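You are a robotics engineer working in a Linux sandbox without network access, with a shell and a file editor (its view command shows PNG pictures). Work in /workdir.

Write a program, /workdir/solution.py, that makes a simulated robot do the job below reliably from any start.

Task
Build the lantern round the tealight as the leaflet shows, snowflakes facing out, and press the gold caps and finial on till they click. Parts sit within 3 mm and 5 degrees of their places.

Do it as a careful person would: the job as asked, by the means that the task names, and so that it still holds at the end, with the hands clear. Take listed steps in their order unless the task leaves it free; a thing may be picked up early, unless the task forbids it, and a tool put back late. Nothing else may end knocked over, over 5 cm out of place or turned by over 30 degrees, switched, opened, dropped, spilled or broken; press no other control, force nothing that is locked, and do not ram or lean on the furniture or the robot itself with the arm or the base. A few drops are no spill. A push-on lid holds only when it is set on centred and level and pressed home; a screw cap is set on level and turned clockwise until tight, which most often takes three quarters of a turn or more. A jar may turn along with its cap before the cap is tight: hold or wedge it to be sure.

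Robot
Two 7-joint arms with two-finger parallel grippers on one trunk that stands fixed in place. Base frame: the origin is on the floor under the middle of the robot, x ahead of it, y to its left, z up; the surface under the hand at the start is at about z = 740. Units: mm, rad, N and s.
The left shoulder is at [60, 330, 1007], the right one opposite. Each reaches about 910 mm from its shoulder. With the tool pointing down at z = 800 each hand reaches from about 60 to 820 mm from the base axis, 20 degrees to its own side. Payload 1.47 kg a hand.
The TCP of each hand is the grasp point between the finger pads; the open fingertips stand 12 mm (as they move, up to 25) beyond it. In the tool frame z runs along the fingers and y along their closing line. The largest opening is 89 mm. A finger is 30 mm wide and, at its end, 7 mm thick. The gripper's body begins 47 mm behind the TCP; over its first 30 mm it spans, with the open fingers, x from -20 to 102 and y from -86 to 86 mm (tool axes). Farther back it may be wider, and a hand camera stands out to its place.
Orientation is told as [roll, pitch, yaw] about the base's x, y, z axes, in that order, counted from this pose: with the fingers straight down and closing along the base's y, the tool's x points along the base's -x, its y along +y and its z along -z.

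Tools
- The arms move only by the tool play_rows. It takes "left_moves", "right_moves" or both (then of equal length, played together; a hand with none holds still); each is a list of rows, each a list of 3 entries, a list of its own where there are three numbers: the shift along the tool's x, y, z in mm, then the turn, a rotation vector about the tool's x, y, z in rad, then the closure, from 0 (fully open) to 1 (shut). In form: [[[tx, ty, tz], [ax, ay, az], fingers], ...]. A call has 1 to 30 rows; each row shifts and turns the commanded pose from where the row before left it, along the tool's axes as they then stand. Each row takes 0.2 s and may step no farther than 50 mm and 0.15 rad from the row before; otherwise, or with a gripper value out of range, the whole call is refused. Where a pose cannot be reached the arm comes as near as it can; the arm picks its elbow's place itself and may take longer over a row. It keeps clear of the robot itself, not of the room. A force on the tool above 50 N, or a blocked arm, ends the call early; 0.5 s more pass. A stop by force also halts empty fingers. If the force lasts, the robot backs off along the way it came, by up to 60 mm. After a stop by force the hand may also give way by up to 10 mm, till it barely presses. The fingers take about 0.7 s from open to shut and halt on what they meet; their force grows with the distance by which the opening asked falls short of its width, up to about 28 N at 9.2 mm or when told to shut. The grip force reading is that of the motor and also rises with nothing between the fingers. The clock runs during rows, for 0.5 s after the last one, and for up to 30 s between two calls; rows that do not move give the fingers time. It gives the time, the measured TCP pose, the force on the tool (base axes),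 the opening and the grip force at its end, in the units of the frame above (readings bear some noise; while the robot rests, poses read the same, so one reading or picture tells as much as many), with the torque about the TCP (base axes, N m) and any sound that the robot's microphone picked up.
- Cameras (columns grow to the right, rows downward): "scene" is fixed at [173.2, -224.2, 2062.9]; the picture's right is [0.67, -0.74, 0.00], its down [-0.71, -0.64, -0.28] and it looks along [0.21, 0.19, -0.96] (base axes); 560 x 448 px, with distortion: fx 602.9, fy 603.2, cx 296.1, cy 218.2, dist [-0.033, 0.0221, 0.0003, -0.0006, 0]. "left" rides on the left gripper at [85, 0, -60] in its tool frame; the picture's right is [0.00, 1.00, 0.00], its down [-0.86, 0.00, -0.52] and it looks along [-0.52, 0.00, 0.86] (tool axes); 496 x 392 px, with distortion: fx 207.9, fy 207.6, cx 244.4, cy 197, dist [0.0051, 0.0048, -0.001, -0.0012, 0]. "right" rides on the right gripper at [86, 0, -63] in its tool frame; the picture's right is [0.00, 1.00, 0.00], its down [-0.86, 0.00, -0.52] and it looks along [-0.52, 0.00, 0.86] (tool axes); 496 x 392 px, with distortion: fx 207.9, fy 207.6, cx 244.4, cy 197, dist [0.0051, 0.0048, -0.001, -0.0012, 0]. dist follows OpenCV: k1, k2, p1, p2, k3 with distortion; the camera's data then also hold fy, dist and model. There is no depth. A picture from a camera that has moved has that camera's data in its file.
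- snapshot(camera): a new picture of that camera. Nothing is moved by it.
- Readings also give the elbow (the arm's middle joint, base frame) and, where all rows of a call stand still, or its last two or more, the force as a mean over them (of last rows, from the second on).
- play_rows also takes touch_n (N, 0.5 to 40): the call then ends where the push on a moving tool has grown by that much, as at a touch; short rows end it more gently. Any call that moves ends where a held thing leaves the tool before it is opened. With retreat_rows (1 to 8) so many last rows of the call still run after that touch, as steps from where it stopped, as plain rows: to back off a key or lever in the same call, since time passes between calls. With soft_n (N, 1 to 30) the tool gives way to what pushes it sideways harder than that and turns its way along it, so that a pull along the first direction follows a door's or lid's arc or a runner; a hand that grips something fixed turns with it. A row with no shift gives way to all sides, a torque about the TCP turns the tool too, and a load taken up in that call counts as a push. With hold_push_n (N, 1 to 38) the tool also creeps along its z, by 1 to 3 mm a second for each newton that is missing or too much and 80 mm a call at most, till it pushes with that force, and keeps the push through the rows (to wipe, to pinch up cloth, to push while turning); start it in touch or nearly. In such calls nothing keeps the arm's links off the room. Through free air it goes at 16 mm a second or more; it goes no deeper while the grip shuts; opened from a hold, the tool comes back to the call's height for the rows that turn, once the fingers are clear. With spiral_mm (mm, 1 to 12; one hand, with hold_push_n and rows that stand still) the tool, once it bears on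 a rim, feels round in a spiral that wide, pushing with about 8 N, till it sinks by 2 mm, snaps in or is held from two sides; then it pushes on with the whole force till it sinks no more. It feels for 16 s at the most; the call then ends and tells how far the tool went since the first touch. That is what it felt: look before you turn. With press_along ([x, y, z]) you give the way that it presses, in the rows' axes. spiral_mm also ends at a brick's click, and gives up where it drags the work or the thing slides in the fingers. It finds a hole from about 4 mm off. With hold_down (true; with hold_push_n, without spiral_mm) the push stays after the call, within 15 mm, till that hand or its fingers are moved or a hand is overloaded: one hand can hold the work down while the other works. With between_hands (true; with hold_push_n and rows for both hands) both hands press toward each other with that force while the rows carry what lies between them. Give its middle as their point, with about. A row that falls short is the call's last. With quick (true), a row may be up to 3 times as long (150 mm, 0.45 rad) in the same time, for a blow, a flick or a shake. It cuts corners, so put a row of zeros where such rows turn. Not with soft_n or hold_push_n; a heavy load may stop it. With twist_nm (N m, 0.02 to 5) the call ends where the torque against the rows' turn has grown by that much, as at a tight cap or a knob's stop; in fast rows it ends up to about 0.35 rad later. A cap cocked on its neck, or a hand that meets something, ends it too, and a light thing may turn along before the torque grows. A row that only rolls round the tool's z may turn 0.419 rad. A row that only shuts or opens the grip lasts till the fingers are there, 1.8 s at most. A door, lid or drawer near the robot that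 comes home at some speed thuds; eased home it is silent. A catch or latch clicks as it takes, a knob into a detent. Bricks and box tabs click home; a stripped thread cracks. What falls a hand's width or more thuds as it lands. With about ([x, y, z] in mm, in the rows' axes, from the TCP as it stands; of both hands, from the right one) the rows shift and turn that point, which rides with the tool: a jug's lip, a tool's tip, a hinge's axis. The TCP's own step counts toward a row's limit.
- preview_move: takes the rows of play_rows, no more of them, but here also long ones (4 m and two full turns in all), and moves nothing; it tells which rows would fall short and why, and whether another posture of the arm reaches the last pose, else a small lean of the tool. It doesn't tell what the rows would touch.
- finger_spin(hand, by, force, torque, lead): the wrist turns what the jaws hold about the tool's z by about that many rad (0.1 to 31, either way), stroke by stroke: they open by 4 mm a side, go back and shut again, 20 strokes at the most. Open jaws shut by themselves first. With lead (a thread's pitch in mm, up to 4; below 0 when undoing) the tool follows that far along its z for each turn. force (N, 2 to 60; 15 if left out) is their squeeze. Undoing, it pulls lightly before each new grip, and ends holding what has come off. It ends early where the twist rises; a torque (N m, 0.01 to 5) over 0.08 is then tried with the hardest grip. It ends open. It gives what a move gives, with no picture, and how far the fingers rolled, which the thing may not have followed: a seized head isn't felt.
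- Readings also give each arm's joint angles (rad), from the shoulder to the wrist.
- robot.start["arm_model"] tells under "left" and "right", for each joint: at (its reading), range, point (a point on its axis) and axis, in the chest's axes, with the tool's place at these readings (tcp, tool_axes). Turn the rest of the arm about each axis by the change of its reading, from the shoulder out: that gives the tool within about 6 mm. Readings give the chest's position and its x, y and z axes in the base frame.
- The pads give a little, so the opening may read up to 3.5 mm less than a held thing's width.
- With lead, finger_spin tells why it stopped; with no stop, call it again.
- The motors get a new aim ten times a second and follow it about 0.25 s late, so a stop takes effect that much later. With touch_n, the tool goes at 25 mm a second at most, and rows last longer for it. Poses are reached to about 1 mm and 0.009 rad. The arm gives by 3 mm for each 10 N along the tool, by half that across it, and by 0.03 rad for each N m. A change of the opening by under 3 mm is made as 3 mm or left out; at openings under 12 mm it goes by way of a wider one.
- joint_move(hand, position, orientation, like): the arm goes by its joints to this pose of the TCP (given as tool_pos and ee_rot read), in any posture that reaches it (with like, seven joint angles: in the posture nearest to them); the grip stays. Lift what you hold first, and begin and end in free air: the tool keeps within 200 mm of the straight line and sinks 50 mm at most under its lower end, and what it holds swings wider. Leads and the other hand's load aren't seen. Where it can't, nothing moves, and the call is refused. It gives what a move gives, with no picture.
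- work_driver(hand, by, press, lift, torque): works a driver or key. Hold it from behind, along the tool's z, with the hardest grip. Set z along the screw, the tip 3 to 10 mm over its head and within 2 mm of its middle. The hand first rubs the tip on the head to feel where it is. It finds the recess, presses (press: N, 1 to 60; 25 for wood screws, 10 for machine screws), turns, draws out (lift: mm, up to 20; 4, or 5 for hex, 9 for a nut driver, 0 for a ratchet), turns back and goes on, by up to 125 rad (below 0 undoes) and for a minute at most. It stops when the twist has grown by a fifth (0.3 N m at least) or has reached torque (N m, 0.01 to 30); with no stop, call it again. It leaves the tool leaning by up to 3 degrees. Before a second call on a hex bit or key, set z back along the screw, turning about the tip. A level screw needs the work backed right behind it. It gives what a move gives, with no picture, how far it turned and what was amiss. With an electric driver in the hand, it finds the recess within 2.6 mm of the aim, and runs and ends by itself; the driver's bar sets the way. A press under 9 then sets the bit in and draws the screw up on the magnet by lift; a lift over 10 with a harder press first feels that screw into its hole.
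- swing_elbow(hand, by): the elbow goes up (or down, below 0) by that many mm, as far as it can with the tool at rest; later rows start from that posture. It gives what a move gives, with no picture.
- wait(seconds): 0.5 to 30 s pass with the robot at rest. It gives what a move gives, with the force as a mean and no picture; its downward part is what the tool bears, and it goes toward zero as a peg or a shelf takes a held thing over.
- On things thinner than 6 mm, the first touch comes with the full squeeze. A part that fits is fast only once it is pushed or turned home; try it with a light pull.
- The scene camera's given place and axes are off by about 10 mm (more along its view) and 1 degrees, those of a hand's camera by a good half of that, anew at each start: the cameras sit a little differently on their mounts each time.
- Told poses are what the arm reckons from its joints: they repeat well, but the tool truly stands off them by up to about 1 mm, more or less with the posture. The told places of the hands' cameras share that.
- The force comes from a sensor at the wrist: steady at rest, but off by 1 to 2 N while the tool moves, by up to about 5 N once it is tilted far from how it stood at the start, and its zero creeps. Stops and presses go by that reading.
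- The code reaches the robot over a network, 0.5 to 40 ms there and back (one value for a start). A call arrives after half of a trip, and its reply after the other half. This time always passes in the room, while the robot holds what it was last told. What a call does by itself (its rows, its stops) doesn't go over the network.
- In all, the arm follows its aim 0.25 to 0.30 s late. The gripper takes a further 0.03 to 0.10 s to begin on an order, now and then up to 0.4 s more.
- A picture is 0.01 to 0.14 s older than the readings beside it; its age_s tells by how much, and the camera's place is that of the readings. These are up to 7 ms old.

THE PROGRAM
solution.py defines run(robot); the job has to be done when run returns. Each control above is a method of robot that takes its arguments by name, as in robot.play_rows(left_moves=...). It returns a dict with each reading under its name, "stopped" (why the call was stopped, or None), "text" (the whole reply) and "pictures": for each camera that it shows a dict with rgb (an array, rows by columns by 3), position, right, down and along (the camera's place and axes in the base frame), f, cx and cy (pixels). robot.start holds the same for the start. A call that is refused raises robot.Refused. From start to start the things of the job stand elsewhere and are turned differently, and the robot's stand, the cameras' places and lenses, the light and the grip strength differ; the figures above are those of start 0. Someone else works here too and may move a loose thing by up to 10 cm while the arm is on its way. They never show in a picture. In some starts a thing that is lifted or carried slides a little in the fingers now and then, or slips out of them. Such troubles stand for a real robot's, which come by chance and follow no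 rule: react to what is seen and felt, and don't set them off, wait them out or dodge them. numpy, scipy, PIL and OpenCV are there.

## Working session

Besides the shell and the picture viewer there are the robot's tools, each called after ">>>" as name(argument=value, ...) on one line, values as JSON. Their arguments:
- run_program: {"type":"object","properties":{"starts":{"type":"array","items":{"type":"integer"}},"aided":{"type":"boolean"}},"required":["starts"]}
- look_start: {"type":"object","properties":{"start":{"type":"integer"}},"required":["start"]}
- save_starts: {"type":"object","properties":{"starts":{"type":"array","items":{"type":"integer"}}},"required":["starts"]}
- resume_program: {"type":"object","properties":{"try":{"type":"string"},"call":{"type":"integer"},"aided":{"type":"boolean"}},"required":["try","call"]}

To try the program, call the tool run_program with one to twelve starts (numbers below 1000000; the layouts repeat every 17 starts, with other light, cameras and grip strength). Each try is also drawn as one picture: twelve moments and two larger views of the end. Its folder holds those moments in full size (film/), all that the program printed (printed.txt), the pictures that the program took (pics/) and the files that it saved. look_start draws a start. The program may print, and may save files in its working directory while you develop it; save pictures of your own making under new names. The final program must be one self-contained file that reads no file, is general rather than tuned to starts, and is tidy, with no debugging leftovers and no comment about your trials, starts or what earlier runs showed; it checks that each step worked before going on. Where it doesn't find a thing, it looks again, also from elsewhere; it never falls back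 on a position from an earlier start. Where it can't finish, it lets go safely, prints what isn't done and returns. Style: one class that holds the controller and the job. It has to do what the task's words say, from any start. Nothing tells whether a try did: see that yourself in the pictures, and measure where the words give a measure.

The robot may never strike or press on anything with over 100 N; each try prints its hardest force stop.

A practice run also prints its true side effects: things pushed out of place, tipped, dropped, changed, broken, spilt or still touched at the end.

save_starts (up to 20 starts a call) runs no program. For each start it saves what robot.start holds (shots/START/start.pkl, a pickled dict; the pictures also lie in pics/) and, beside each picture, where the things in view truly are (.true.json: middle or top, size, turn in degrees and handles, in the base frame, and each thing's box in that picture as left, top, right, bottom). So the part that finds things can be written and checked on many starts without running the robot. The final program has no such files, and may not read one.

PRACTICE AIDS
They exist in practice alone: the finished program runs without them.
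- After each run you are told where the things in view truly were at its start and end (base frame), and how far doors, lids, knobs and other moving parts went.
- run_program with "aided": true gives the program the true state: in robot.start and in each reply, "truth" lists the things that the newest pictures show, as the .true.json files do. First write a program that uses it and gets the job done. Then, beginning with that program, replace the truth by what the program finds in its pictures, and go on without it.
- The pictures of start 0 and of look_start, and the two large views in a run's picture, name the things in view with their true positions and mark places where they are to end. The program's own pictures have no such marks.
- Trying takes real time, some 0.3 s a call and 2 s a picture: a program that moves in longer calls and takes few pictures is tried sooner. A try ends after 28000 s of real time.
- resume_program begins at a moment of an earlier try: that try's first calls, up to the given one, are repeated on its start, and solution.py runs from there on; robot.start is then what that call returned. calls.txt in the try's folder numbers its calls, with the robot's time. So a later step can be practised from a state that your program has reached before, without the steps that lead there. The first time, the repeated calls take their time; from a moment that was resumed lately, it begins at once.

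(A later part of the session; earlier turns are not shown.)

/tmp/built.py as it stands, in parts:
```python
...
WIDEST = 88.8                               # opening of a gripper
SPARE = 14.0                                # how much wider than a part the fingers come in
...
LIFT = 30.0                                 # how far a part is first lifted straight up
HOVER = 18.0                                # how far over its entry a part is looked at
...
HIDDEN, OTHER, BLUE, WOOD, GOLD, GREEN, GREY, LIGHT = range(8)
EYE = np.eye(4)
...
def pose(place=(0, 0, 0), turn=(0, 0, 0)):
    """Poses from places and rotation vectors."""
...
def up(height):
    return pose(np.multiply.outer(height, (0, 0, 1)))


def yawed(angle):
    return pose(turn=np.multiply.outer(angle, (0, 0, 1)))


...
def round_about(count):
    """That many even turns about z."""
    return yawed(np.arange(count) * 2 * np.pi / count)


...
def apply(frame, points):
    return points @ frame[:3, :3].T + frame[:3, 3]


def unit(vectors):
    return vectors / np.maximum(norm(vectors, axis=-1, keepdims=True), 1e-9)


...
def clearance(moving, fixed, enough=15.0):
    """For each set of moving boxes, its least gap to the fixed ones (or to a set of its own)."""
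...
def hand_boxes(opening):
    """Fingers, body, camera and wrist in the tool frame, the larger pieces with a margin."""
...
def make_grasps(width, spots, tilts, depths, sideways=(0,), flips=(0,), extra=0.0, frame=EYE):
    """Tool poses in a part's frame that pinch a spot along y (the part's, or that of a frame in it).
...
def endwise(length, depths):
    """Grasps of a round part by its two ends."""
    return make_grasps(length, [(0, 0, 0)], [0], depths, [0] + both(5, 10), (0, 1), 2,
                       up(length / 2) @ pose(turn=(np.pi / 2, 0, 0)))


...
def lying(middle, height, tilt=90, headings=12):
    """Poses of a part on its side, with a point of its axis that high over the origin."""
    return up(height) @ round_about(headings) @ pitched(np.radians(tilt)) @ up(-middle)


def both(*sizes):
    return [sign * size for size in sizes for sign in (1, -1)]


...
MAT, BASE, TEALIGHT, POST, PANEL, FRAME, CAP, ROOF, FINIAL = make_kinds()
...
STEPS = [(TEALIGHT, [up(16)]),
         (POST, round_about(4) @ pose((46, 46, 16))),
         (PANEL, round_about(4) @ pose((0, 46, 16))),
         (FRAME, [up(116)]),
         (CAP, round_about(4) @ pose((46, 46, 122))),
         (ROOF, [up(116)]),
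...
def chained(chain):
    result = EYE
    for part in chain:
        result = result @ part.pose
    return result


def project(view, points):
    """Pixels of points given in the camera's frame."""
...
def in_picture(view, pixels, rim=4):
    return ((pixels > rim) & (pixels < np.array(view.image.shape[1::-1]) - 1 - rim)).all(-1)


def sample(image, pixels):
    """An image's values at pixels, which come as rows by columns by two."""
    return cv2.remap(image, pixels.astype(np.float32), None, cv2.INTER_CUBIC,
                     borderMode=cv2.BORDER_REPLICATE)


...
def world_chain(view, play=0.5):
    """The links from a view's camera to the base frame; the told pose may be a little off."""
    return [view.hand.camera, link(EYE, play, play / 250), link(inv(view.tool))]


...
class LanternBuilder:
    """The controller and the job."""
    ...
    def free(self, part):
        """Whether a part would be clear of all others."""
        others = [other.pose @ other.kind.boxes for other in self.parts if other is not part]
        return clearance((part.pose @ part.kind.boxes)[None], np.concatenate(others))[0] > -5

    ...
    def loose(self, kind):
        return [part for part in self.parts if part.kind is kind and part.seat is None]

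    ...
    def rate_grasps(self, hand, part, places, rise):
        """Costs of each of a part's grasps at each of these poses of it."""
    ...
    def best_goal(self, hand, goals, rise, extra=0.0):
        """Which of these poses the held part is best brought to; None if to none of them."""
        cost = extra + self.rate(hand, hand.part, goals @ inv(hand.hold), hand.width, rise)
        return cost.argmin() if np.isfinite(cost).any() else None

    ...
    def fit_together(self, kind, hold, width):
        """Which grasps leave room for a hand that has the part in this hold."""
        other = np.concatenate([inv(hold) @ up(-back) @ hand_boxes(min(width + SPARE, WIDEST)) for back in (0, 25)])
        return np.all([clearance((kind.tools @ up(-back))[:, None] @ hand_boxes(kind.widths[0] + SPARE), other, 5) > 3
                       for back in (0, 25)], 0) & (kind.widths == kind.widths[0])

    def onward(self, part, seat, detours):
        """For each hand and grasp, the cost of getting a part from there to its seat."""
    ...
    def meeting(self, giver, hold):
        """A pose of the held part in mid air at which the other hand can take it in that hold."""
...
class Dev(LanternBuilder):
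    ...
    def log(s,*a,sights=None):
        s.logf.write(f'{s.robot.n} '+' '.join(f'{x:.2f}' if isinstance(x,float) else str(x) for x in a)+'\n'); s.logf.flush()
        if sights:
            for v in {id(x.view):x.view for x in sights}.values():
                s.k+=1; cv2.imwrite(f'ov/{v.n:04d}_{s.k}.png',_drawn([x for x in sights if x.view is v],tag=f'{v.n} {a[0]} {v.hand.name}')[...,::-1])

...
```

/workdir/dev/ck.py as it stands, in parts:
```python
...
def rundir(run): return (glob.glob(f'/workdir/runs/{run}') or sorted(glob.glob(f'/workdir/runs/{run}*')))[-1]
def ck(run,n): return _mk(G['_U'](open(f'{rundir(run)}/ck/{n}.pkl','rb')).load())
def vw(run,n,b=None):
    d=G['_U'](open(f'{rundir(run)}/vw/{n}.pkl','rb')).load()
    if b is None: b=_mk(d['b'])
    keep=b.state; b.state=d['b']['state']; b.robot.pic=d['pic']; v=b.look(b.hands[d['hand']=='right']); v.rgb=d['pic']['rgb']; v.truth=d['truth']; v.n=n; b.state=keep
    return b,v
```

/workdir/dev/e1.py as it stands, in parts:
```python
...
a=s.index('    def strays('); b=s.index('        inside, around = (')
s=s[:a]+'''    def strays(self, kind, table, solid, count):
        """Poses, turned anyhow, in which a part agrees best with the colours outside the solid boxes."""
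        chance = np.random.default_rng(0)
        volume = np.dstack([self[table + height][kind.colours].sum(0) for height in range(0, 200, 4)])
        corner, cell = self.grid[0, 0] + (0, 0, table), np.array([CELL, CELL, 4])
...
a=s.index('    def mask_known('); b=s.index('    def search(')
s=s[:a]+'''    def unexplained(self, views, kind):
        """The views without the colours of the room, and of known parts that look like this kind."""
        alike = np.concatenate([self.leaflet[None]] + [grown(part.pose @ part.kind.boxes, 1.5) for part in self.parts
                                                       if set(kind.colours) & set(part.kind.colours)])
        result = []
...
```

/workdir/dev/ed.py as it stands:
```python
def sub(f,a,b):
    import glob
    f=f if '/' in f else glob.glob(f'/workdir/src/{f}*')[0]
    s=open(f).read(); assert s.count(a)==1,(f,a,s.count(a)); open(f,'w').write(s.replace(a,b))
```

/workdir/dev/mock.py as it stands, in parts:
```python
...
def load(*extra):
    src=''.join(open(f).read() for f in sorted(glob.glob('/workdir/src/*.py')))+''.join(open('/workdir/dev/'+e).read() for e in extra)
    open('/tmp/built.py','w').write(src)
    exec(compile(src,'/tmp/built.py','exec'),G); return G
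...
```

```bash
cd /workdir; ls runs | tail -8; d=$(ls -d runs/024_*19*); awk '$1>=513' $d/log.txt | grep -E "choice|set down|measure|identify|TROUBLE|width" | cut -c1-170 | head -50
```

```text
023_start8
023_start9
024_start19
024_start23
024_start25
024_start26
024_start30
024_start33
513 set down [469.9  19.7 758.2] [ 0.5 -0.9  0. ] -0.02
524 identify [ 559.1 -117.1  924.2] fin0/121:0.25
524 identify [ 559.2 -117.1  929.3] fin0/108:0.00
524 identify [ 559.2 -117.1  934.3] fin0/108:0.00
530 identify [477.7   6.  756.4] fin108/-58:0.84 fin108/-58:0.83 cap91/-50:0.73 fin92/-48:0.73 cap90/-32:0.73 fin108/-81:0.69 cap90/76:0.69 fin91/-59:0.66
530 choice finial right 35.28 [470.6  17.3 760.6] z [ 0. -0. -1.] detour
537 width 20.10
540 measure 1 0.69 0.85  grip [-0.2  0.2] -20
542 set down [469.9  19.7 760.7] [ 0.5 -0.8 -0.3] -0.88
553 identify [ 559.5 -117.1  924.4] fin0/99:0.13
553 identify [ 559.2 -117.1  929.2] fin0/86:0.10
553 identify [ 559.4 -117.1  933.5] fin0/118:0.11
560 identify [474.1   8.9 756.1] fin107/-61:0.84 fin107/-61:0.84 cap90/-0:0.70 fin90/-64:0.68 cap90/60:0.68 fin90/-81:0.66 cap89/-115:0.65 cap90/-67:0.65
560 choice finial right 35.34 [467.6  20.7 760.2] z [ 0. -0. -1.] detour
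568 width 19.50
571 measure 1 0.86 0.86  grip [-0.2 -0.2] -2
573 set down [469.9  19.7 760.7] [ 0.5 -0.8 -0.3] -0.89
585 identify [ 559.4 -117.   924.4] fin0/148:0.16
585 identify [ 559.1 -117.1  928.7] fin0/-107:0.11
585 identify [ 559.2 -117.   933.4] fin0/101:0.15
591 identify [475.    9.5 756.3] fin107/-60:0.84 fin107/-60:0.83 cap90/-49:0.75 fin91/-54:0.72 cap90/40:0.71 cap90/57:0.69 fin90/-41:0.68 cap90/66:0.68
591 choice finial right 35.34 [468.2  21.1 760.4] z [ 0. -0. -1.] detour
599 width 19.50
602 measure 1 0.86 0.86  grip [-0.1  0. ] -2
604 set down [469.9  19.7 760.7] [ 0.5 -0.8 -0.3] -0.88
616 identify [ 559.4 -117.1  924.4] fin0/103:0.09
616 identify [ 559.2 -117.1  928.9] fin0/0:0.16
616 identify [ 559.2 -117.2  934.8] fin0/-135:0.19
622 identify [474.9   9.1 756.3] fin107/-60:0.82 fin107/-60:0.82 fin107/-60:0.81 cap90/-82:0.73 fin91/-53:0.71 cap90/83:0.71 cap90/62:0.71 cap91/-56:0.71
622 choice finial right 35.32 [468.2  20.7 760.5] z [ 0. -0. -1.] detour
632 width 19.50
635 measure 1 0.86 0.86  grip [-0.4 -0.4] -1
637 set down [469.9  19.7 760.7] [ 0.5 -0.8 -0.3] -0.37
649 identify [ 559.2 -117.   924.1] fin0/79:0.08
649 identify [ 559.7 -117.1  928.9] fin0/150:0.10
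649 identify [ 559.4 -117.1  934.6] fin0/57:0.08
655 identify [475.5   8.1 756. ] fin108/-60:0.82 fin107/-60:0.82 fin108/-60:0.81 fin91/-50:0.73 cap90/54:0.72 cap89/72:0.72 cap90/118:0.71 cap90/-62:0.68
655 choice finial right 35.38 [468.8  19.6 760.2] z [ 0. -0. -1.] detour
663 width 20.10
666 measure 1 0.73 0.88  grip [-0.8  1.3] -16
668 set down [469.9  19.7 760.7] [ 0.5 -0.8 -0.3] -1.54
680 identify [ 559.3 -117.1  924.5] fin0/110:0.11
680 identify [ 559.3 -117.1  928.6] fin0/80:0.20
680 identify [ 559.3 -117.1  934.9] fin0/129:0.15
686 identify [474.6  10.5 756.3] fin107/-59:0.84 fin107/-59:0.83 fin107/-59:0.82 cap90/-48:0.74 fin91/-53:0.69 cap179/45:0.68 cap89/1:0.68 cap90/-71:0.67
686 choice finial right 35.31 [467.6  22.  760.4] z [ 0. -0. -1.] detour
693 width 19.50
696 measure 1 0.86 0.87  grip [-0.8 -0.1] 0
698 set down [469.9  19.7 760.7] [ 0.5 -0.8 -0.3] -0.81
710 identify [ 559.2 -117.1  924.4] fin0/17:0.10
```

```bash
cd /workdir; cat dev/d5.py dev/ck.py dev/plan.py dev/mock.py dev/t.py dev/ed.py; ls runs/024_*19*/ runs/024_*19*/ck
```

```text
from ck import *
run='024_start33'
fs=sorted(int(f.split('/')[-1][:-4]) for f in glob.glob(rundir(run)+'/vw/*.pkl'))
b=ck(run,92); V=[vw(run,f,b)[1] for f in fs if f<=50]; b.parts=[p for p in b.parts if p.kind is not PANEL]; b.holders=b.holders[:0]
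maps=ColourMaps(V,b.mat.pose[:2,3],np.add(MAT_HALF,130))
for s,sc in b.candidates(PANEL,PANEL.rests,maps,12,0):
    views=b.nearest(V,apply(s[0],PANEL.middle),10); p,sh=b.best_fit(PANEL,s,views); print(s[0][:3,3],turn_of(s)[:,2],sc,len(views),p.pose[:3,3],round(sh,2))
ims=[]
for v in V[4:8]:
    im=v.rgb.copy()
    for x,y in ((639,305),(729,305),(639,190),(729,190)):
        P=apply(pose((x,y,748))@yawed(np.pi/2),PANEL.shape.points)
        for u in project(v,apply(chained(world_chain(v)),P)).round().astype(int): cv2.circle(im,tuple(u.tolist()),0,(255,0,0),-1)
    ims.append(im)
cv2.imwrite('/workdir/pics/a.png',np.vstack([np.hstack(ims[:2]),np.hstack(ims[2:])])[...,::-1])
from data import *
import data
load('devlib.py','truth.py'); globals().update({k:v for k,v in G.items() if not k.startswith('__')})
class NoRobot:
    n=0
    def snapshot(s,camera): return {'pictures':{camera:s.pic}}
def _mk(d):
    b=LanternBuilder.__new__(LanternBuilder); b.__dict__.update(d); b.robot=NoRobot(); b.log=lambda *a,**k:print(*a); return b
def rundir(run): return (glob.glob(f'/workdir/runs/{run}') or sorted(glob.glob(f'/workdir/runs/{run}*')))[-1]
def ck(run,n): return _mk(G['_U'](open(f'{rundir(run)}/ck/{n}.pkl','rb')).load())
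def vw(run,n,b=None):
    d=G['_U'](open(f'{rundir(run)}/vw/{n}.pkl','rb')).load()
    if b is None: b=_mk(d['b'])
    keep=b.state; b.state=d['b']['state']; b.robot.pic=d['pic']; v=b.look(b.hands[d['hand']=='right']); v.rgb=d['pic']['rgb']; v.truth=d['truth']; v.n=n; b.state=keep
    return b,v
# kinematic dry run of the whole job on true layouts
from data import *
import time,sys,warnings
warnings.simplefilter('ignore')
load('truth.py'); globals().update({k:v for k,v in G.items() if not k.startswith('__')})
np.set_printoptions(precision=1)
def world(k):
    b0,views,d=calibrated(k)
    try: fur,mat=pickle.load(open(f'/tmp/fur{k}.pkl','rb'))
    except Exception:
        for h in b0.hands: h.white=table_colour([v for v in views[:8] if v.hand is h])
        b0.map_room(views,740); b0.refine(b0.mat,views,(4,4,0.2),(0.0005,0.0005,0.02),(4,3,2,2))
        fur,mat=np.concatenate([b0.furniture,b0.mat.pose@MAT.boxes]),b0.mat.pose; pickle.dump((fur,mat),open(f'/tmp/fur{k}.pkl','wb'))
    r=Mock(k); b=LanternBuilder(r); truth_world(b,d['truth']); b.furniture=fur; b.mat=Record(kind=MAT,pose=mat)
    b.holders=np.concatenate([p.pose@p.kind.stand for p in b.parts if p.kind in(POST,PANEL,FRAME)])
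    for p in b.parts:
        if p.kind is CAP and p.pose[2,2]>0.99: p.pose=pose(p.pose[:3,3],turn_of(mat))
    b.look=lambda h:None; b.sight_part=lambda *a:True
    b.measure=lambda h,v,*a:Record(base=b.base.pose,sure=True)
    g=b.grasp
    def grasp(h,p,hold,w,*a):
        r.minw[h.name]=w; return g(h,p,hold,w,*a)
    b.grasp=grasp
    def press(h,forces,c): b.clicks+=len(forces)>2
    low=b.lower; b.lower=lambda h,*a:low(h,*a) and h.part is not None
    b.press=press; b.checkpoint=lambda t:0
    r.st['stopped']=None
    def lose(p):
        t=p.pose; tilt=np.arccos(np.clip(t[2,2],-1,1)); hd=np.arctan2(t[1,2],t[0,2])
        p.pose=pose((*t[:2,3],748))@(p.kind.rests[0] if tilt<0.7 else yawed(hd)@up(p.kind.widths[0]/2)@pitched(np.pi/2)@up(-p.kind.middle[2]))
    b.lose=lose; b.view_lantern=lambda:0; b.inspect=lambda k:0
    return b,r
if __name__=='__main__':
  for k in map(int,sys.argv[1:]):
    b,r=world(k); t0=time.time(); L=[]
    def log(*a,**kw):
        if a[0]=='choice': L.append(f"{a[1][:3]}{a[2][0].upper()}{a[3]:.0f}"+'*'*bool(a[-1]))
        elif a[0]=='press home': L.append(f'p{a[1][0].upper()}{np.degrees(np.arccos(-a[3][2])):.0f}')
        elif a[0] in('set down','hand over'): L.append(a[0].replace(' ',''))
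        elif a[0]=='TROUBLE' and (not L or L[-1]!=f'[{a[1]}]'): L.append(f'[{a[1]}]')
    b.log=log
    fw=b.find_way
    def find_way(h,g,c):
        try: return fw(h,g,c)
        except Trouble: L.append('~'); raise
    b.find_way=find_way
    try: b.build()
    except Trouble as t: L.append('FAILED')
    print(k,' '.join(L),f"t{r.st['time']:.0f} cpu{time.time()-t0:.0f}",flush=True)
import pickle,glob,json,numpy as np
np.set_printoptions(precision=2,suppress=True,linewidth=200)
G={}
def load(*extra):
    src=''.join(open(f).read() for f in sorted(glob.glob('/workdir/src/*.py')))+''.join(open('/workdir/dev/'+e).read() for e in extra)
    open('/tmp/built.py','w').write(src)
    exec(compile(src,'/tmp/built.py','exec'),G); return G
class Mock:
    class Refused(Exception): pass
    def __init__(s,k):
        s.start=pickle.load(open(f'/workdir/shots/{k}/start.pkl','rb')); s.st=dict(s.start); s.st.pop('pictures')
        s.arm={h:G['make_arm'](s.start['arm_model'][h],s.start) for h in('left','right')}
        s.T={h:G['pose'](s.st[h+'_tool_pos'],G['Rotation'].from_euler('xyz',s.st[h+'_ee_rot']).as_rotvec())@G['DOWN'] for h in s.arm}
        s.minw={'left':0,'right':0}
    def play_rows(s,**k):
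        for h in s.arm:
            rows=k.get(h+'_moves')
            if not rows: continue
            assert len(rows)<=30
            for t,r,g in rows:
                assert np.linalg.norm(t)<=50 and np.linalg.norm(r)<=0.15,(t,r)
                s.T[h]=s.T[h]@G['pose'](t,r); s.st['time']+=0.2
            s.st['time']+=0.5
            s.st[h+'_grip_width']=max(88.8*(1-g),s.minw[h]); s.st[h+'_tool_pos']=s.T[h][:3,3].tolist()
            s.st[h+'_ee_rot']=G['Rotation'].from_matrix((s.T[h]@G['DOWN'])[:3,:3]).as_euler('xyz').tolist()
            q,c=G['postures'](s.arm[h],s.T[h][None]); s.st[h+'_joint angles']=q[0].tolist(); s.st[h+'_elbow']=G['forward'](s.arm[h],q)[1][0,3].tolist()
        s.st=dict(s.st); return s.st
    def preview_move(s,**k): return {'text':'ok'}
    def swing_elbow(s,**k): return s.st
from plan import *
def stage(b,upto):
    for kind,seats in STEPS:
        if kind is upto: break
        for p,s in zip(b.loose(kind),seats): p.seat=s; p.pose=b.base.pose@s
if __name__=='__main__':
  for k in (0,6):
    b,r=world(k); stage(b,CAP); b.log=lambda *a,**k:0
    for h in b.hands: b.park(h)
    caps=b.loose(CAP); print([ (p.pose[:3,3],p.pose[:3,2]) for p in caps])
    seats=STEPS[4][1]
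    part=caps[0]
    tilt=np.degrees(np.arccos(-CAP.tools[:,2,2]))
    for s in seats:
        t=time.time(); c=b.onward(part,s,False)
        print((b.base.pose@s)[:3,3],[sorted(set(np.round(tilt[np.isfinite(x)]).astype(int).tolist())) for x in c],time.time()-t)
def sub(f,a,b):
    import glob
    f=f if '/' in f else glob.glob(f'/workdir/src/{f}*')[0]
    s=open(f).read(); assert s.count(a)==1,(f,a,s.count(a)); open(f,'w').write(s.replace(a,b))
runs/024_start19/:
calls.txt
ck
film
film.png
log.txt
ov
pics
printed.txt
solution.py
trace.txt
vw

runs/024_start19/ck:
149.pkl
173.pkl
191.pkl
212.pkl
229.pkl
254.pkl
274.pkl
295.pkl
326.pkl
348.pkl
375.pkl
403.pkl
435.pkl
469.pkl
496.pkl
87.pkl
```

```bash
cd /workdir/dev; cat > d6.py <<'E'
from ck import *
run='024_start19'
b=ck(run,496); f=b.loose(FINIAL)[0]; print(f.pose, b.base.pose[:3,3])
seat=up(162)
on=b.onward(f,seat,False); on2=b.onward(f,seat,True)
tilt=np.degrees(np.arccos(-FINIAL.tools[:,2,2]))
for h in (0,1): print('direct',sorted(set(tilt[np.isfinite(on[h])].round())),'staged',sorted(set(tilt[on2[h]-FINIAL.costs<29].round())))
for hd in range(0,360,30):
  for t,hh in ((108,9.5),(90,9.9)):
    f.pose=pose((470,20,748))@yawed(np.radians(hd))@lying(11,hh,t)[0]
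    out=[]
    for h in b.hands:
        c=b.rate_grasps(h,f,f.pose@FINIAL.symmetry,LIFT).min(1)
        out.append(sorted(set(tilt[np.isfinite(c)].round().astype(int).tolist())))
    print(hd,t,out)
E
python d6.py; grep -h "choice finial" ../runs/02[34]*/log.txt | cut -c1-100 | awk '{print}' | uniq -f1 | head -20; grep -h "identify.* fin" ../runs/02[34]*/log.txt | awk '$1<110' | grep -E "\] fin" | cut -c1-70
```

```text
[[  -0.1    1.     0.2  719.5]
 [   0.3    0.2   -0.9 -332.7]
 [  -1.    -0.    -0.3  752.8]
 [   0.     0.     0.     1. ]] [ 558.9 -117.5  748.3]
direct [np.float64(0.0), np.float64(15.0), np.float64(30.0), np.float64(45.0), np.float64(60.0), np.float64(70.0), np.float64(80.0), np.float64(90.0)] staged [np.float64(0.0), np.float64(15.0), np.float64(30.0), np.float64(45.0), np.float64(60.0), np.float64(70.0), np.float64(80.0), np.float64(90.0)]
direct [np.float64(0.0), np.float64(15.0), np.float64(30.0), np.float64(45.0), np.float64(60.0), np.float64(70.0), np.float64(80.0), np.float64(90.0)] staged [np.float64(0.0), np.float64(15.0), np.float64(30.0), np.float64(45.0), np.float64(60.0), np.float64(70.0), np.float64(80.0), np.float64(90.0)]
0 108 [[80, 90, 100, 110, 125], [60, 70, 80, 90, 100, 110, 125]]
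0 90 [[60, 70, 80, 90, 100, 110, 125], [45, 60, 70, 80, 90, 100, 110, 125]]
30 108 [[45, 60, 70, 80, 90, 100, 110, 125], [80, 90, 100, 110, 125]]
30 90 [[30, 45, 60, 70, 80, 90, 100, 110, 125], [60, 70, 80, 90, 100]]
60 108 [[60, 70, 80, 90, 100, 110, 125], [80, 90, 100, 110, 125]]
60 90 [[30, 45, 60, 70, 80, 90, 100, 110], [70, 80, 90, 100]]
90 108 [[45, 60, 70, 80, 90, 100, 110, 125], [60, 70, 80, 90, 100, 110, 125]]
90 90 [[30, 45, 60, 70, 80, 90, 100], [45, 60, 70, 80, 90, 100]]
120 108 [[60, 90, 100, 110], [60, 70, 80, 90, 100, 110]]
120 90 [[45, 80, 90, 100], [45, 60, 70, 80, 90, 100]]
150 108 [[90, 100, 110], [45, 60, 70, 80, 90, 100, 110, 125]]
150 90 [[80, 90, 100], [30, 45, 60, 70, 80, 90, 100]]
180 108 [[60, 70, 80, 90, 100, 110, 125], [60, 70, 80, 90, 100, 110, 125]]
180 90 [[45, 60, 70, 80, 90, 100, 110, 125], [30, 45, 60, 70, 80, 90, 100, 110, 125]]
210 108 [[45, 60, 70, 80, 90, 100, 110, 125], [90, 100, 110, 125]]
210 90 [[30, 45, 60, 70, 80, 90, 100, 110, 125], [80, 90, 100, 110, 125]]
240 108 [[45, 80, 90, 100, 110, 125], [90, 100, 110, 125]]
240 90 [[60, 70, 80, 90, 100, 110, 125], [80, 90, 100, 110]]
270 108 [[90, 100, 110, 125], [90, 100, 110, 125]]
270 90 [[80, 90, 100, 110, 125], [80, 90, 100, 110, 125]]
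300 108 [[90, 100, 110, 125], [90, 100, 110, 125]]
300 90 [[80, 90, 100], [80, 90, 100, 110, 125]]
330 108 [[90, 100, 110, 125], [90, 100, 110, 125]]
330 90 [[80, 90, 100], [80, 90, 100, 110, 125]]
511 choice finial right 35.12 [ 661.6 -258.1  757.4] z [ 0.1  0.5 -0.9] detour
533 choice finial right 36.98 [ 661.8 -254.9  757.7] z [ 0.3  0.8 -0.5] detour
562 choice finial left 10.65 [ 538.3 -112.3  761.4] z [ 0.3  0.1 -1. ] 
502 choice finial right 34.92 [ 719.5 -332.7  752.8] z [-0.   0.1 -1. ] detour
530 choice finial right 35.28 [470.6  17.3 760.6] z [ 0. -0. -1.] detour
560 choice finial right 35.34 [467.6  20.7 760.2] z [ 0. -0. -1.] detour
591 choice finial right 35.34 [468.2  21.1 760.4] z [ 0. -0. -1.] detour
622 choice finial right 35.32 [468.2  20.7 760.5] z [ 0. -0. -1.] detour
655 choice finial right 35.38 [468.8  19.6 760.2] z [ 0. -0. -1.] detour
686 choice finial right 35.31 [467.6  22.  760.4] z [ 0. -0. -1.] detour
716 choice finial right 35.34 [467.7  20.5 760.2] z [ 0.  -0.1 -1. ] detour
747 choice finial right 35.30 [468.4  20.4 760.5] z [ 0. -0. -1.] detour
777 choice finial right 35.32 [468.7  19.3 760.4] z [ 0. -0. -1.] detour
446 choice finial left 8.31 [ 415.1 -111.4  757.6] z [-0.  0. -1.] 
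470 choice finial left 34.92 [719.4 -55.4 757.4] z [ 0.2 -0.5 -0.9] detour
499 choice finial right 10.52 [ 441.2 -237.4  760.6] z [-0.3  0.1 -1. ] 
441 choice finial left 8.01 [ 476.8 -295.5  757.8] z [ 0.9  0.  -0.5] 
57 identify [ 648.3 -253.9  757.5] fin89/163:0.87 fin89/162:0.85 fin10
93 identify [ 603.8 -509.3  748.4] fin108/-27:0.15 cap91/-68:0.15 cap9
56 identify [ 450.7 -302.5  758. ] fin90/40:0.82 fin90/40:0.82 fin107/
56 identify [732.4 -49.1 758.2] fin91/23:0.84 fin90/24:0.84 fin106/21:
56 identify [ 644.2 -264.2  757.4] fin91/56:0.76 cap90/-129:0.69 cap90
80 identify [ 507.3 -401.3  753.9] fin1/8:0.50 cap90/-99:0.47 cap89/10
69 identify [ 721.7 -345.8  748.6] fin108/-80:0.96 fin107/-81:0.96 fin
62 identify [409.8 -98.4 757.8] fin89/112:0.86 fin89/112:0.86 fin90/11
63 identify [732.2 -49.8 757.5] fin90/23:0.87 fin105/25:0.81 cap91/36:
64 identify [ 645.4 -264.3  757.7] fin90/56:0.76 fin90/56:0.76 cap87/-
56 identify [ 462.8 -296.2  757.9] fin90/-177:0.89 fin90/-177:0.89 fin
66 identify [466.4  16.6 758. ] fin90/-18:0.91 fin90/-17:0.90 fin107/-
```

```bash
cd /workdir; grep -l "slipped out" runs/02*/log.txt runs/01[89]*/log.txt; for f in $(grep -l "slipped out" runs/02*/log.txt); do d=$(dirname $f); for n in $(grep "slipped out" $f | awk '{print $1}'); do echo "== $d $n $(grep "^$n TROUBLE" $f)"; awk -v n=$n '$1>=n-5 && $1<=n' $d/trace.txt | cut -c1-170; done; done
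```

```text
runs/020_start13/log.txt
runs/021_start1/log.txt
runs/024_start25/log.txt
runs/024_start26/log.txt
== runs/020_start13 102 102 TROUBLE the post slipped out of the fingers
97 snap right
98 t183.1 play_rows right 11 {'touch_n': 5} [502.4, 179.4, 844.3] F[-0.1, 0.5, -0.1] w31.7  
99 snap right
100 t184.2 play_rows right 2 {} [502.3, 179.4, 844.2] F[-0.3, 0.5, -0.1] w18.2  
101 t185.6 play_rows right 4 {} [502.4, 179.2, 874.1] F[-0.3, 0.4, -0.3] w18.2  
102 t188.9 play_rows right 15 {} [704.0, -74.9, 992.6] F[-0.1, 0.2, 0.4] w0.0 stopped in row 15 (right hand): the held thing left the tool; the commanded pose is now the 
== runs/021_start1 305 305 TROUBLE the crown frame slipped out of the fingers
300 snap right
301 t539.2 play_rows right 2 {} [755.4, -374.5, 781.8] F[-0.6, 0.3, 0.0] w25.8  
302 t540.6 play_rows right 4 {} [755.3, -374.6, 811.5] F[-0.4, -0.1, -0.8] w25.8  
303 t545.6 play_rows left 22 {} [290.8, 440.6, 1089.0] F[0.6, 0.1, -0.7] w16.0  
304 t546.6 swing_elbow right 0 {'hand': 'right', 'by': 42.57970868766233} [755.4, -374.2, 811.1] F[-0.4, 0.1, -0.6] w25.8  
305 t549.9 play_rows right 12 {} [672.1, -219.6, 919.8] F[-0.3, -0.1, 0.0] w0.0 stopped in row 12 (right hand): the held thing left the tool; the commanded pose is now th
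== runs/024_start25 437 437 TROUBLE the roof slipped out of the fingers
432 snap right
433 t817.9 play_rows right 11 {'touch_n': 5} [655.0, -358.6, 804.1] F[0.3, -0.3, -0.5] w35.9  
434 snap right
435 t818.7 play_rows right 1 {} [655.2, -359.5, 804.9] F[0.1, 0.0, -0.3] w35.9  
436 t819.8 play_rows right 2 {} [655.2, -359.5, 805.0] F[0.4, -0.1, 0.1] w21.9  
437 t821.1 play_rows right 4 {} [655.1, -359.6, 835.7] F[0.0, -0.4, -0.5] w0.0 stopped in row 4 (right hand): the held thing left the tool; the commanded pose is now the 
== runs/024_start26 294 294 TROUBLE the panel slipped out of the fingers
289 t561.4 play_rows left 11 {'touch_n': 5} [777.6, 162.8, 844.9] F[0.5, 0.5, 1.0] w16.0  
290 snap left
291 t562.6 play_rows left 2 {} [778.4, 162.9, 844.9] F[2.8, -0.1, 0.9] w2.1  
292 t564.1 play_rows left 4 {} [777.2, 162.7, 874.9] F[0.4, 0.3, 0.7] w2.1  
293 t567.9 play_rows right 15 {} [290.0, -440.7, 1089.9] F[0.2, -0.3, 0.2] w16.0  
294 t571.6 play_rows left 26 {} [693.9, -53.1, 988.8] F[0.0, 0.6, 0.9] w0.0 stopped in row 15 (left hand): the held thing left the tool; the commanded pose is now the mea
```

```bash
cd /workdir; d=runs/024_start26; awk '$1>=280' $d/log.txt | cut -c1-150 | head -50; ls $d/film; cat $d/printed.txt
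```

```text
281 entered [ 0.6 -0.4 -7.3] [-0.1  0.4  0.8]
283 seated 0.10 [-0.1  0.5  1.4] [-0.2 -0.4]
285 == CK panel t553 real716
285 choice panel left 5.83 [778.4 155.5 747.3] z [ 0.  -0.6 -0.8] 
288 sight panel left 0.52 78 0.49 0.00
290 sight panel left 0.45 70 0.48 0.00
291 width 2.10
294 TROUBLE the panel slipped out of the fingers
303 identify [ 630.5 -121.5  814.4] pan1/-34:0.23
303 identify [ 629.6 -121.3  818.6] pan0/-103:0.19
303 identify [ 629.7 -120.1  823.8] pan1/108:0.24
303 at seat panel 0.23 [ 0.4 -0.3  0.3] [0.19, 0.24]
303 identify [ 673.4 -169.3  814.4] pan0/-58:0.27
303 identify [ 672.7 -169.4  822.3] pan0/-105:0.29
303 identify [ 672.4 -170.2  825.5] pan1/107:0.30
303 at seat panel 0.27 [-0.1  0.2  0.4] [0.29, 0.3]
303 found panel [779.   40.5 747.5] 1.62 0.85 0.85
303 green 0.89
303 TROUBLE no panel can be taken hold of
303 TROUBLE no panel can be taken hold of
303 TROUBLE no panel can be taken hold of
304 END t607 real775
00_0s.png
01_29s.png
02_53s.png
03_78s.png
04_111s.png
05_151s.png
06_203s.png
07_256s.png
08_321s.png
09_400s.png
10_497s.png
11_607s.png
Not finished: no panel can be taken hold of. Not in place: panel, panel, crown frame, cap, cap, cap, cap, roof, finial.
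```

```bash
cd /workdir; d=runs/024_start26; grep -E "found|green|choice pan|hand over" $d/log.txt | cut -c1-110; ls $d/vw | tail -8; python - <<'E'
import cv2,glob,numpy as np,pickle
d='/workdir/runs/024_start26'
fs=sorted(glob.glob(d+'/pics/*.png'))[-4:]
print(fs)
ims=[cv2.imread(f) for f in fs]
cv2.imwrite('/workdir/pics/a.png',np.vstack([np.hstack(ims[:2]),np.hstack(ims[2:])]))
E
```

```text
51 found crown frame [ 755.9 -279.6  756.2] 1.80 0.88 0.88
51 found roof [ 756.9 -411.   747.9] 1.49 0.74 0.74
51 found tealight [649.2  33.5 747.2] 2.26 0.76 0.76
51 found post [554.6  15.4 748. ] 1.50 0.88 0.88
51 found post [555.3  70.3 747.8] 1.30 0.77 0.77
51 found post [555.1 179.9 747.7] 1.12 0.67 0.67
58 found post [555.  125.  748.1] 1.08 0.58 0.84
58 found panel [778.4 155.5 747.3] 1.57 0.76 0.76
58 found panel [689.  154.8 748.1] 1.54 0.68 0.68
58 found panel [779.7  40.9 747.6] 1.54 0.64 0.64
58 found panel [688.7  40.2 747.7] 1.40 0.61 0.61
58 green 4.30
58 green 2.67
58 green 7.19
58 green 5.48
212 choice panel right 24.33 [688.7  40.2 747.7] z [ 0.   0.4 -0.9] detour
220 hand over right 14.15 [ 338.1  106.9 1035.6] [ 0.8 -0.5  0.1]
233 hand over left 0.99 [ 457.9  120.4 1020.4] [ 0.4 -0.8  0.4]
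262 choice panel left 2.59 [689.  154.8 748.1] z [ 0.   0.4 -0.9] 
285 choice panel left 5.83 [778.4 155.5 747.3] z [ 0.  -0.6 -0.8] 
303 found panel [779.   40.5 747.5] 1.62 0.85 0.85
303 green 0.89
80.pkl
82.pkl
84.pkl
86.pkl
88.pkl
9.pkl
91.pkl
93.pkl
['/workdir/runs/024_start26/pics/340_right.png', '/workdir/runs/024_start26/pics/343_right.png', '/workdir/runs/024_start26/pics/345_right.png', '/workdir/runs/024_start26/pics/347_right.png']
```

View /workdir/pics/a.png

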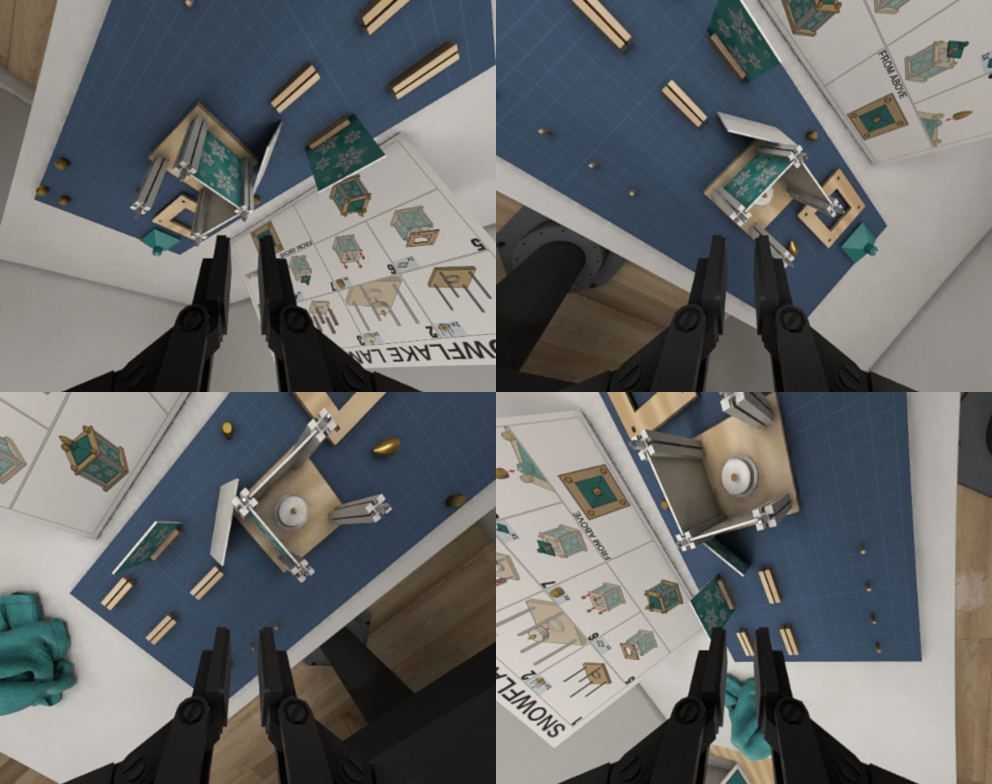

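```bash
cd /workdir/dev; cat > d7.py <<'E'
from ck import *
rows=[]
for run in ('024_start26','024_start23','024_start30'):
    cks=sorted(int(f.split('/')[-1][:-4]) for f in glob.glob(rundir(run)+'/ck/*.pkl'))
    fs=sorted(int(f.split('/')[-1][:-4]) for f in glob.glob(rundir(run)+'/vw/*.pkl'))
    b=ck(run,cks[0]); V=[vw(run,f,b)[1] for f in fs if f<=cks[3]]
    row=[]
    for p in b.loose(PANEL):
        g=np.stack(np.meshgrid(np.linspace(44,-44,176),[1.0],np.linspace(104,-4,216),indexing='ij'),-1)[:,0].swapaxes(0,1)
        P=apply(p.pose,g); best=(0,None)
        for v in V:
            C=chained(world_chain(v)); eye=inv(C)[:3,3]; m=apply(p.pose,PANEL.middle); f=unit(eye-m)@p.pose[:3,1]/norm(eye-m)
            u=project(v,apply(C,P))
            if in_picture(v,u).all() and apply(C,m)[2]>20 and f>best[0]: best=(f,sample(v.rgb,u))
        row.append(best[1] if best[1] is not None else np.zeros((216,176,3),np.uint8))
    rows.append(np.hstack(row))
cv2.imwrite('/workdir/pics/a.png',np.vstack(rows)[...,::-1])
E
python d7.py; cat ../shots/0/pics/000_left.true.json | python -c "
import json,sys
for t in json.load(sys.stdin)[:30] if 1 else []: print(t)" 2>&1 | cut -c1-300 | grep -iE "panel|frame|post" | head -4
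```

```text
(no output)
```

View /workdir/pics/a.png

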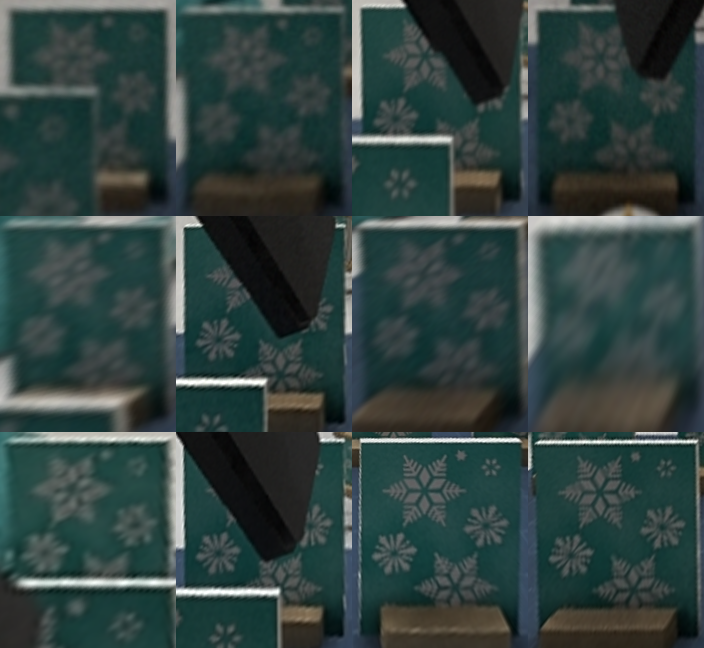

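```bash
cd /workdir/dev
cat > e2.py <<'E'
from ed import sub
sub('40','''def endwise(length, depths):
    """Grasps of a round part by its two ends."""
    return make_grasps(length, [(0, 0, 0)], [0], depths, [0] + both(5, 10), (0, 1), 2,
                       up(length / 2) @ pose(turn=(np.pi / 2, 0, 0)))
''','''def endwise(length, depths):
    """Grasps of a round part by its two ends."""
    return make_grasps(length, [(0, 0, 0)], [0], depths, [0] + both(5, 10), (0, 1), 2,
                       up(length / 2) @ pose(turn=(np.pi / 2, 0, 0)))


def edgewise():
    """Grasps of a flat-lying panel by its long edges, from either face."""
    return [grasp for side, height in product(both(np.pi / 2), (50, 72))
            for grasp in make_grasps(80, [(0, 0, 0)], [0], [-0.3], (0,), (0, 1), 6 + abs(height - 50) / 10,
                                     up(height) @ pose(turn=(side, 0, 0)) @ yawed(np.pi / 2))]
''')
sub('40','''        grasps=make_grasps(38, [(0, 0, 12.5)], [0] + both(8, 16), [4.5, 3], [0] + both(6)))''',
'''        grasps=make_grasps(38, [(0, 0, 12.5)], [0] + both(8, 16), [4.5, 3], [0] + both(6))
        + make_grasps(38, [(0, 0, 9)], both(30, 45, 60, 90, 120, 150) + [180], [7, 4], [0] + both(8), extra=3))''')
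sub('40','''symmetry=EYE[None], entry=100''','''symmetry=up([0, 100]) @ flips, entry=100''')
sub('40','''        + make_grasps(2, [(x, 0, 12) for x in both(25)], both(100, 135), [12], flips=(0, 1)))''',
'''        + make_grasps(2, [(28, 0, z) for z in (12, 50, 88)], (60, 90, 120), [12], flips=(0, 1)) + edgewise())''')
sub('40','''colours=[WOOD], symmetry=round_about(4), entry=16''','''colours=[WOOD], symmetry=np.concatenate([round_about(4), up(6) @ flips[1] @ round_about(4)]), entry=16''')
sub('40','''        grasps=make_grasps(22, [(0, 0, 39)], [0] + both(10, 20), [7, 4.5], [0] + both(6)))''',
'''        grasps=make_grasps(22, [(0, 0, 39)], [0] + both(10, 20), [7, 4.5], [0] + both(6))
        + make_grasps(22, [(0, 0, 42)], both(45, 70), [5], [0] + both(8), extra=3)
        + make_grasps(74, [(0, 0, 7)], both(60, 90, 125) + [180], [9], extra=5))''')

sub('75','''        return clearance((part.pose @ part.kind.boxes)[None], np.concatenate(others))[0] > -5''',
'''        gap = clearance((part.pose @ part.kind.boxes)[None], np.concatenate(others))[0]
        return gap > (8 if part.kind is PANEL else -5)''')
sub('75','''            if views and score > 0.65:
                self.parts.append(part)''','''            if views and score > 0.65:
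                part.pose = max(part.pose @ kind.symmetry, key=lambda alike: alike[2, 2].round(3))
                self.parts.append(part)''')

sub('80','''    def fit_together(self, kind, hold, width):
        """Which grasps leave room for a hand that has the part in this hold."""
        other = np.concatenate([inv(hold) @ up(-back) @ hand_boxes(min(width + SPARE, WIDEST)) for back in (0, 25)])
        return np.all([clearance((kind.tools @ up(-back))[:, None] @ hand_boxes(kind.widths[0] + SPARE), other, 5) > 3
                       for back in (0, 25)], 0) & (kind.widths == kind.widths[0])
''','''    def fit_together(self, kind, tool, width):
        """For each of a part's symmetries, which grasps leave room for a hand that has it by this tool pose."""
        other = np.concatenate([tool @ up(-back) @ hand_boxes(min(width + SPARE, WIDEST)) for back in (0, 25)])
        tools = kind.symmetry[:, None] @ kind.tools
        fits = np.tile(kind.widths == kind.widths[0], (len(tools), 1))
        for back in (0, 25):
            fits[fits] = clearance((tools[fits] @ up(-back))[:, None] @ hand_boxes(kind.widths[0] + SPARE), other, 4) > 3
        return fits
''')
sub('80','''        if detours and kind in (POST, PANEL):
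            pairs = np.array([self.fit_together(kind, inv(grasp.tool), grasp.width) for grasp in kind.grasps])
            for _ in range(3):
                cost = np.minimum(cost, 9 + np.where(pairs, (cost + kind.costs)[::-1, None], np.inf).min(2))''',
'''        if detours and kind in PASSABLE:
            if kind.name not in self.pairs:
                self.pairs[kind.name] = [self.fit_together(kind, grasp.tool, grasp.width).any(0) for grasp in kind.grasps]
            for _ in range(3):
                passed = np.where(self.pairs[kind.name], (cost + kind.costs)[::-1, None], np.inf)
                cost = np.minimum(cost, 9 + passed.min(2))''')
sub('40','''SEATS = {kind.name: seats for kind, seats in STEPS}
''','''SEATS = {kind.name: seats for kind, seats in STEPS}
PASSABLE = POST, PANEL, ROOF                # large enough to go from hand to hand
''')
sub('60','''        self.failed_grasps = []
''','''        self.failed_grasps = []
        self.pairs = {}
        self.chance = np.random.default_rng(0)
''')
sub('85','''        if kind not in (POST, PANEL):
            return False
        cost = self.onward(part, seat, True)[int(taker is self.hands[1])]
        cost[~self.fit_together(kind, giver.hold, giver.width)] = np.inf
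        for grasp in cost.argsort()[:min(12, np.isfinite(cost).sum())]:
            place = self.meeting(giver, inv(kind.tools[grasp]))
            if place is not None:
                break
        else:
            return False
        self.log("hand over", giver.name, cost[grasp], place[:3, 3], place[:3, 2])''',
'''        if kind not in PASSABLE:
            return False
        cost = self.onward(part, seat, True)[int(taker is self.hands[1])]
        cost = np.where(self.fit_together(kind, inv(giver.hold), giver.width), cost, np.inf).ravel()
        holds = inv(kind.symmetry[:, None] @ kind.tools).reshape(-1, 4, 4)
        for grasp in cost.argsort()[:min(12, np.isfinite(cost).sum())]:
            place = self.meeting(giver, holds[grasp])
            if place is not None:
                break
        else:
            return False
        self.log("hand over", giver.name, cost[grasp], place[:3, 3], place[:3, 2])''')
sub('85','''self.grasp(taker, part, inv(kind.tools[grasp]), kind.widths[grasp], 1.5''','''self.grasp(taker, part, holds[grasp], kind.widths[0], 1.5''')
sub('85','''            seats = seat @ kind.symmetry
            best = self.best_goal(hand, self.base.pose @ seats, kind.entry + HOVER)
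            if best is not None:
                self.place(hand, seats[best])''','''            best = self.best_goal(hand, self.base.pose @ seat @ kind.symmetry, kind.entry + HOVER)
            if best is not None:
                hand.hold = hand.hold @ inv(kind.symmetry[best])
                self.place(hand, seat)''')
E
python e2.py; grep -n "symmetry" ../src/85_skills.py; python - <<'E'
from mock import *
import time
t=time.time(); load(); globals().update(G); print(time.time()-t)
for k in (TEALIGHT,POST,PANEL,FRAME,ROOF,CAP,FINIAL): print(k.name,len(k.grasps),np.unique(k.widths,return_counts=True))
print(PANEL.tools[-8:,:3,1],PANEL.tools[-8:,:3,2],PANEL.tools[-8:,:3,3])
for k in PASSABLE:
    t=time.time(); P=np.array([LanternBuilder.fit_together(None,k,g.tool,g.width).any(0) for g in k.grasps]); print(k.name,time.time()-t,P.mean(),(P.sum(1)==0).sum(),P.sum(1)[-8:])
E
```

```text
71:        turns = (round_about(12)[:, None, None] @ pitched(tilts)[:, None] @ kind.symmetry).reshape(-1, 4, 4)
101:        holds = inv(kind.symmetry[:, None] @ kind.tools).reshape(-1, 4, 4)
273:        tools = np.concatenate([part.pose @ kind.symmetry @ press.tool for press in kind.presses])
275:        cost += 2 * np.repeat([press.cost for press in kind.presses], len(kind.symmetry))
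341:            best = self.best_goal(hand, self.base.pose @ seat @ kind.symmetry, kind.entry + HOVER)
343:                hand.hold = hand.hold @ inv(kind.symmetry[best])
379:        places = base.pose @ BASE.symmetry
383:        hand, hold = self.hands[which], inv(BASE.symmetry[place] @ BASE.tools[grasp])
1.3313491344451904
tealight 108 (array([38]), array([108]))
post 59 (array([18]), array([59]))
panel 130 (array([ 2, 80]), array([122,   8]))
crown frame 18 (array([26]), array([18]))
roof 37 (array([22, 74]), array([30,  7]))
cap 567 (array([16]), array([567]))
finial 335 (array([20, 28]), array([315,  20]))
[[-1.  0.  0.]
 [ 1. -0. -0.]
 [-1.  0.  0.]
 [ 1. -0. -0.]
 [-1.  0. -0.]
 [ 1. -0.  0.]
 [-1.  0. -0.]
 [ 1. -0.  0.]] [[ 0.  1. -0.]
 [ 0.  1. -0.]
 [ 0.  1. -0.]
 [ 0.  1. -0.]
 [ 0. -1. -0.]
 [ 0. -1. -0.]
 [ 0. -1. -0.]
 [ 0. -1. -0.]] [[  0.   -15.66  50.  ]
 [  0.   -15.66  50.  ]
 [  0.   -15.66  72.  ]
 [  0.   -15.66  72.  ]
 [  0.    15.66  50.  ]
 [  0.    15.66  50.  ]
 [  0.    15.66  72.  ]
 [  0.    15.66  72.  ]]
post 1.4173762798309326 0.4268888250502729 0 [25 25 23 23 21 21 20 10]
panel 3.4301798343658447 0.9010650887573964 0 [112 112  86 112 112 112 112  86]
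roof 1.026005506515503 0.12490869247626005 30 [ 0  4 24 23 30 30 30 30]
```

```bash
cd /workdir/dev; cat > d7.py <<'E'
from ck import *
rows=[]
for run in ('024_start23','024_start30'):
    cks=sorted(int(f.split('/')[-1][:-4]) for f in glob.glob(rundir(run)+'/ck/*.pkl'))
    fs=sorted(int(f.split('/')[-1][:-4]) for f in glob.glob(rundir(run)+'/vw/*.pkl'))
    b=ck(run,cks[10]); V=[vw(run,f,b)[1] for f in fs if f>=cks[9]]
    row=[]
    for p in [p for p in b.parts if p.kind is PANEL]:
        g=np.stack(np.meshgrid(np.linspace(44,-44,176),[1.0],np.linspace(104,-4,216),indexing='ij'),-1)[:,0].swapaxes(0,1)
        P=apply(p.pose,g); best=(0,None)
        for v in V:
            C=chained(world_chain(v)); eye=inv(C)[:3,3]; m=apply(p.pose,PANEL.middle); f=(unit(eye-m)@p.pose[:3,1])**3/norm(eye-m)
            u=project(v,apply(C,P))
            if in_picture(v,u).all() and apply(C,m)[2]>20 and f>best[0]: best=(f,sample(v.rgb,u))
        row.append(best[1] if best[1] is not None else np.zeros((216,176,3),np.uint8))
    rows.append(np.hstack(row))
cv2.imwrite('/workdir/pics/a.png',(255*(np.vstack(rows)[...,::-1]/255)**0.7).astype(np.uint8))
E
python d7.py
```

```text
(no output)
```

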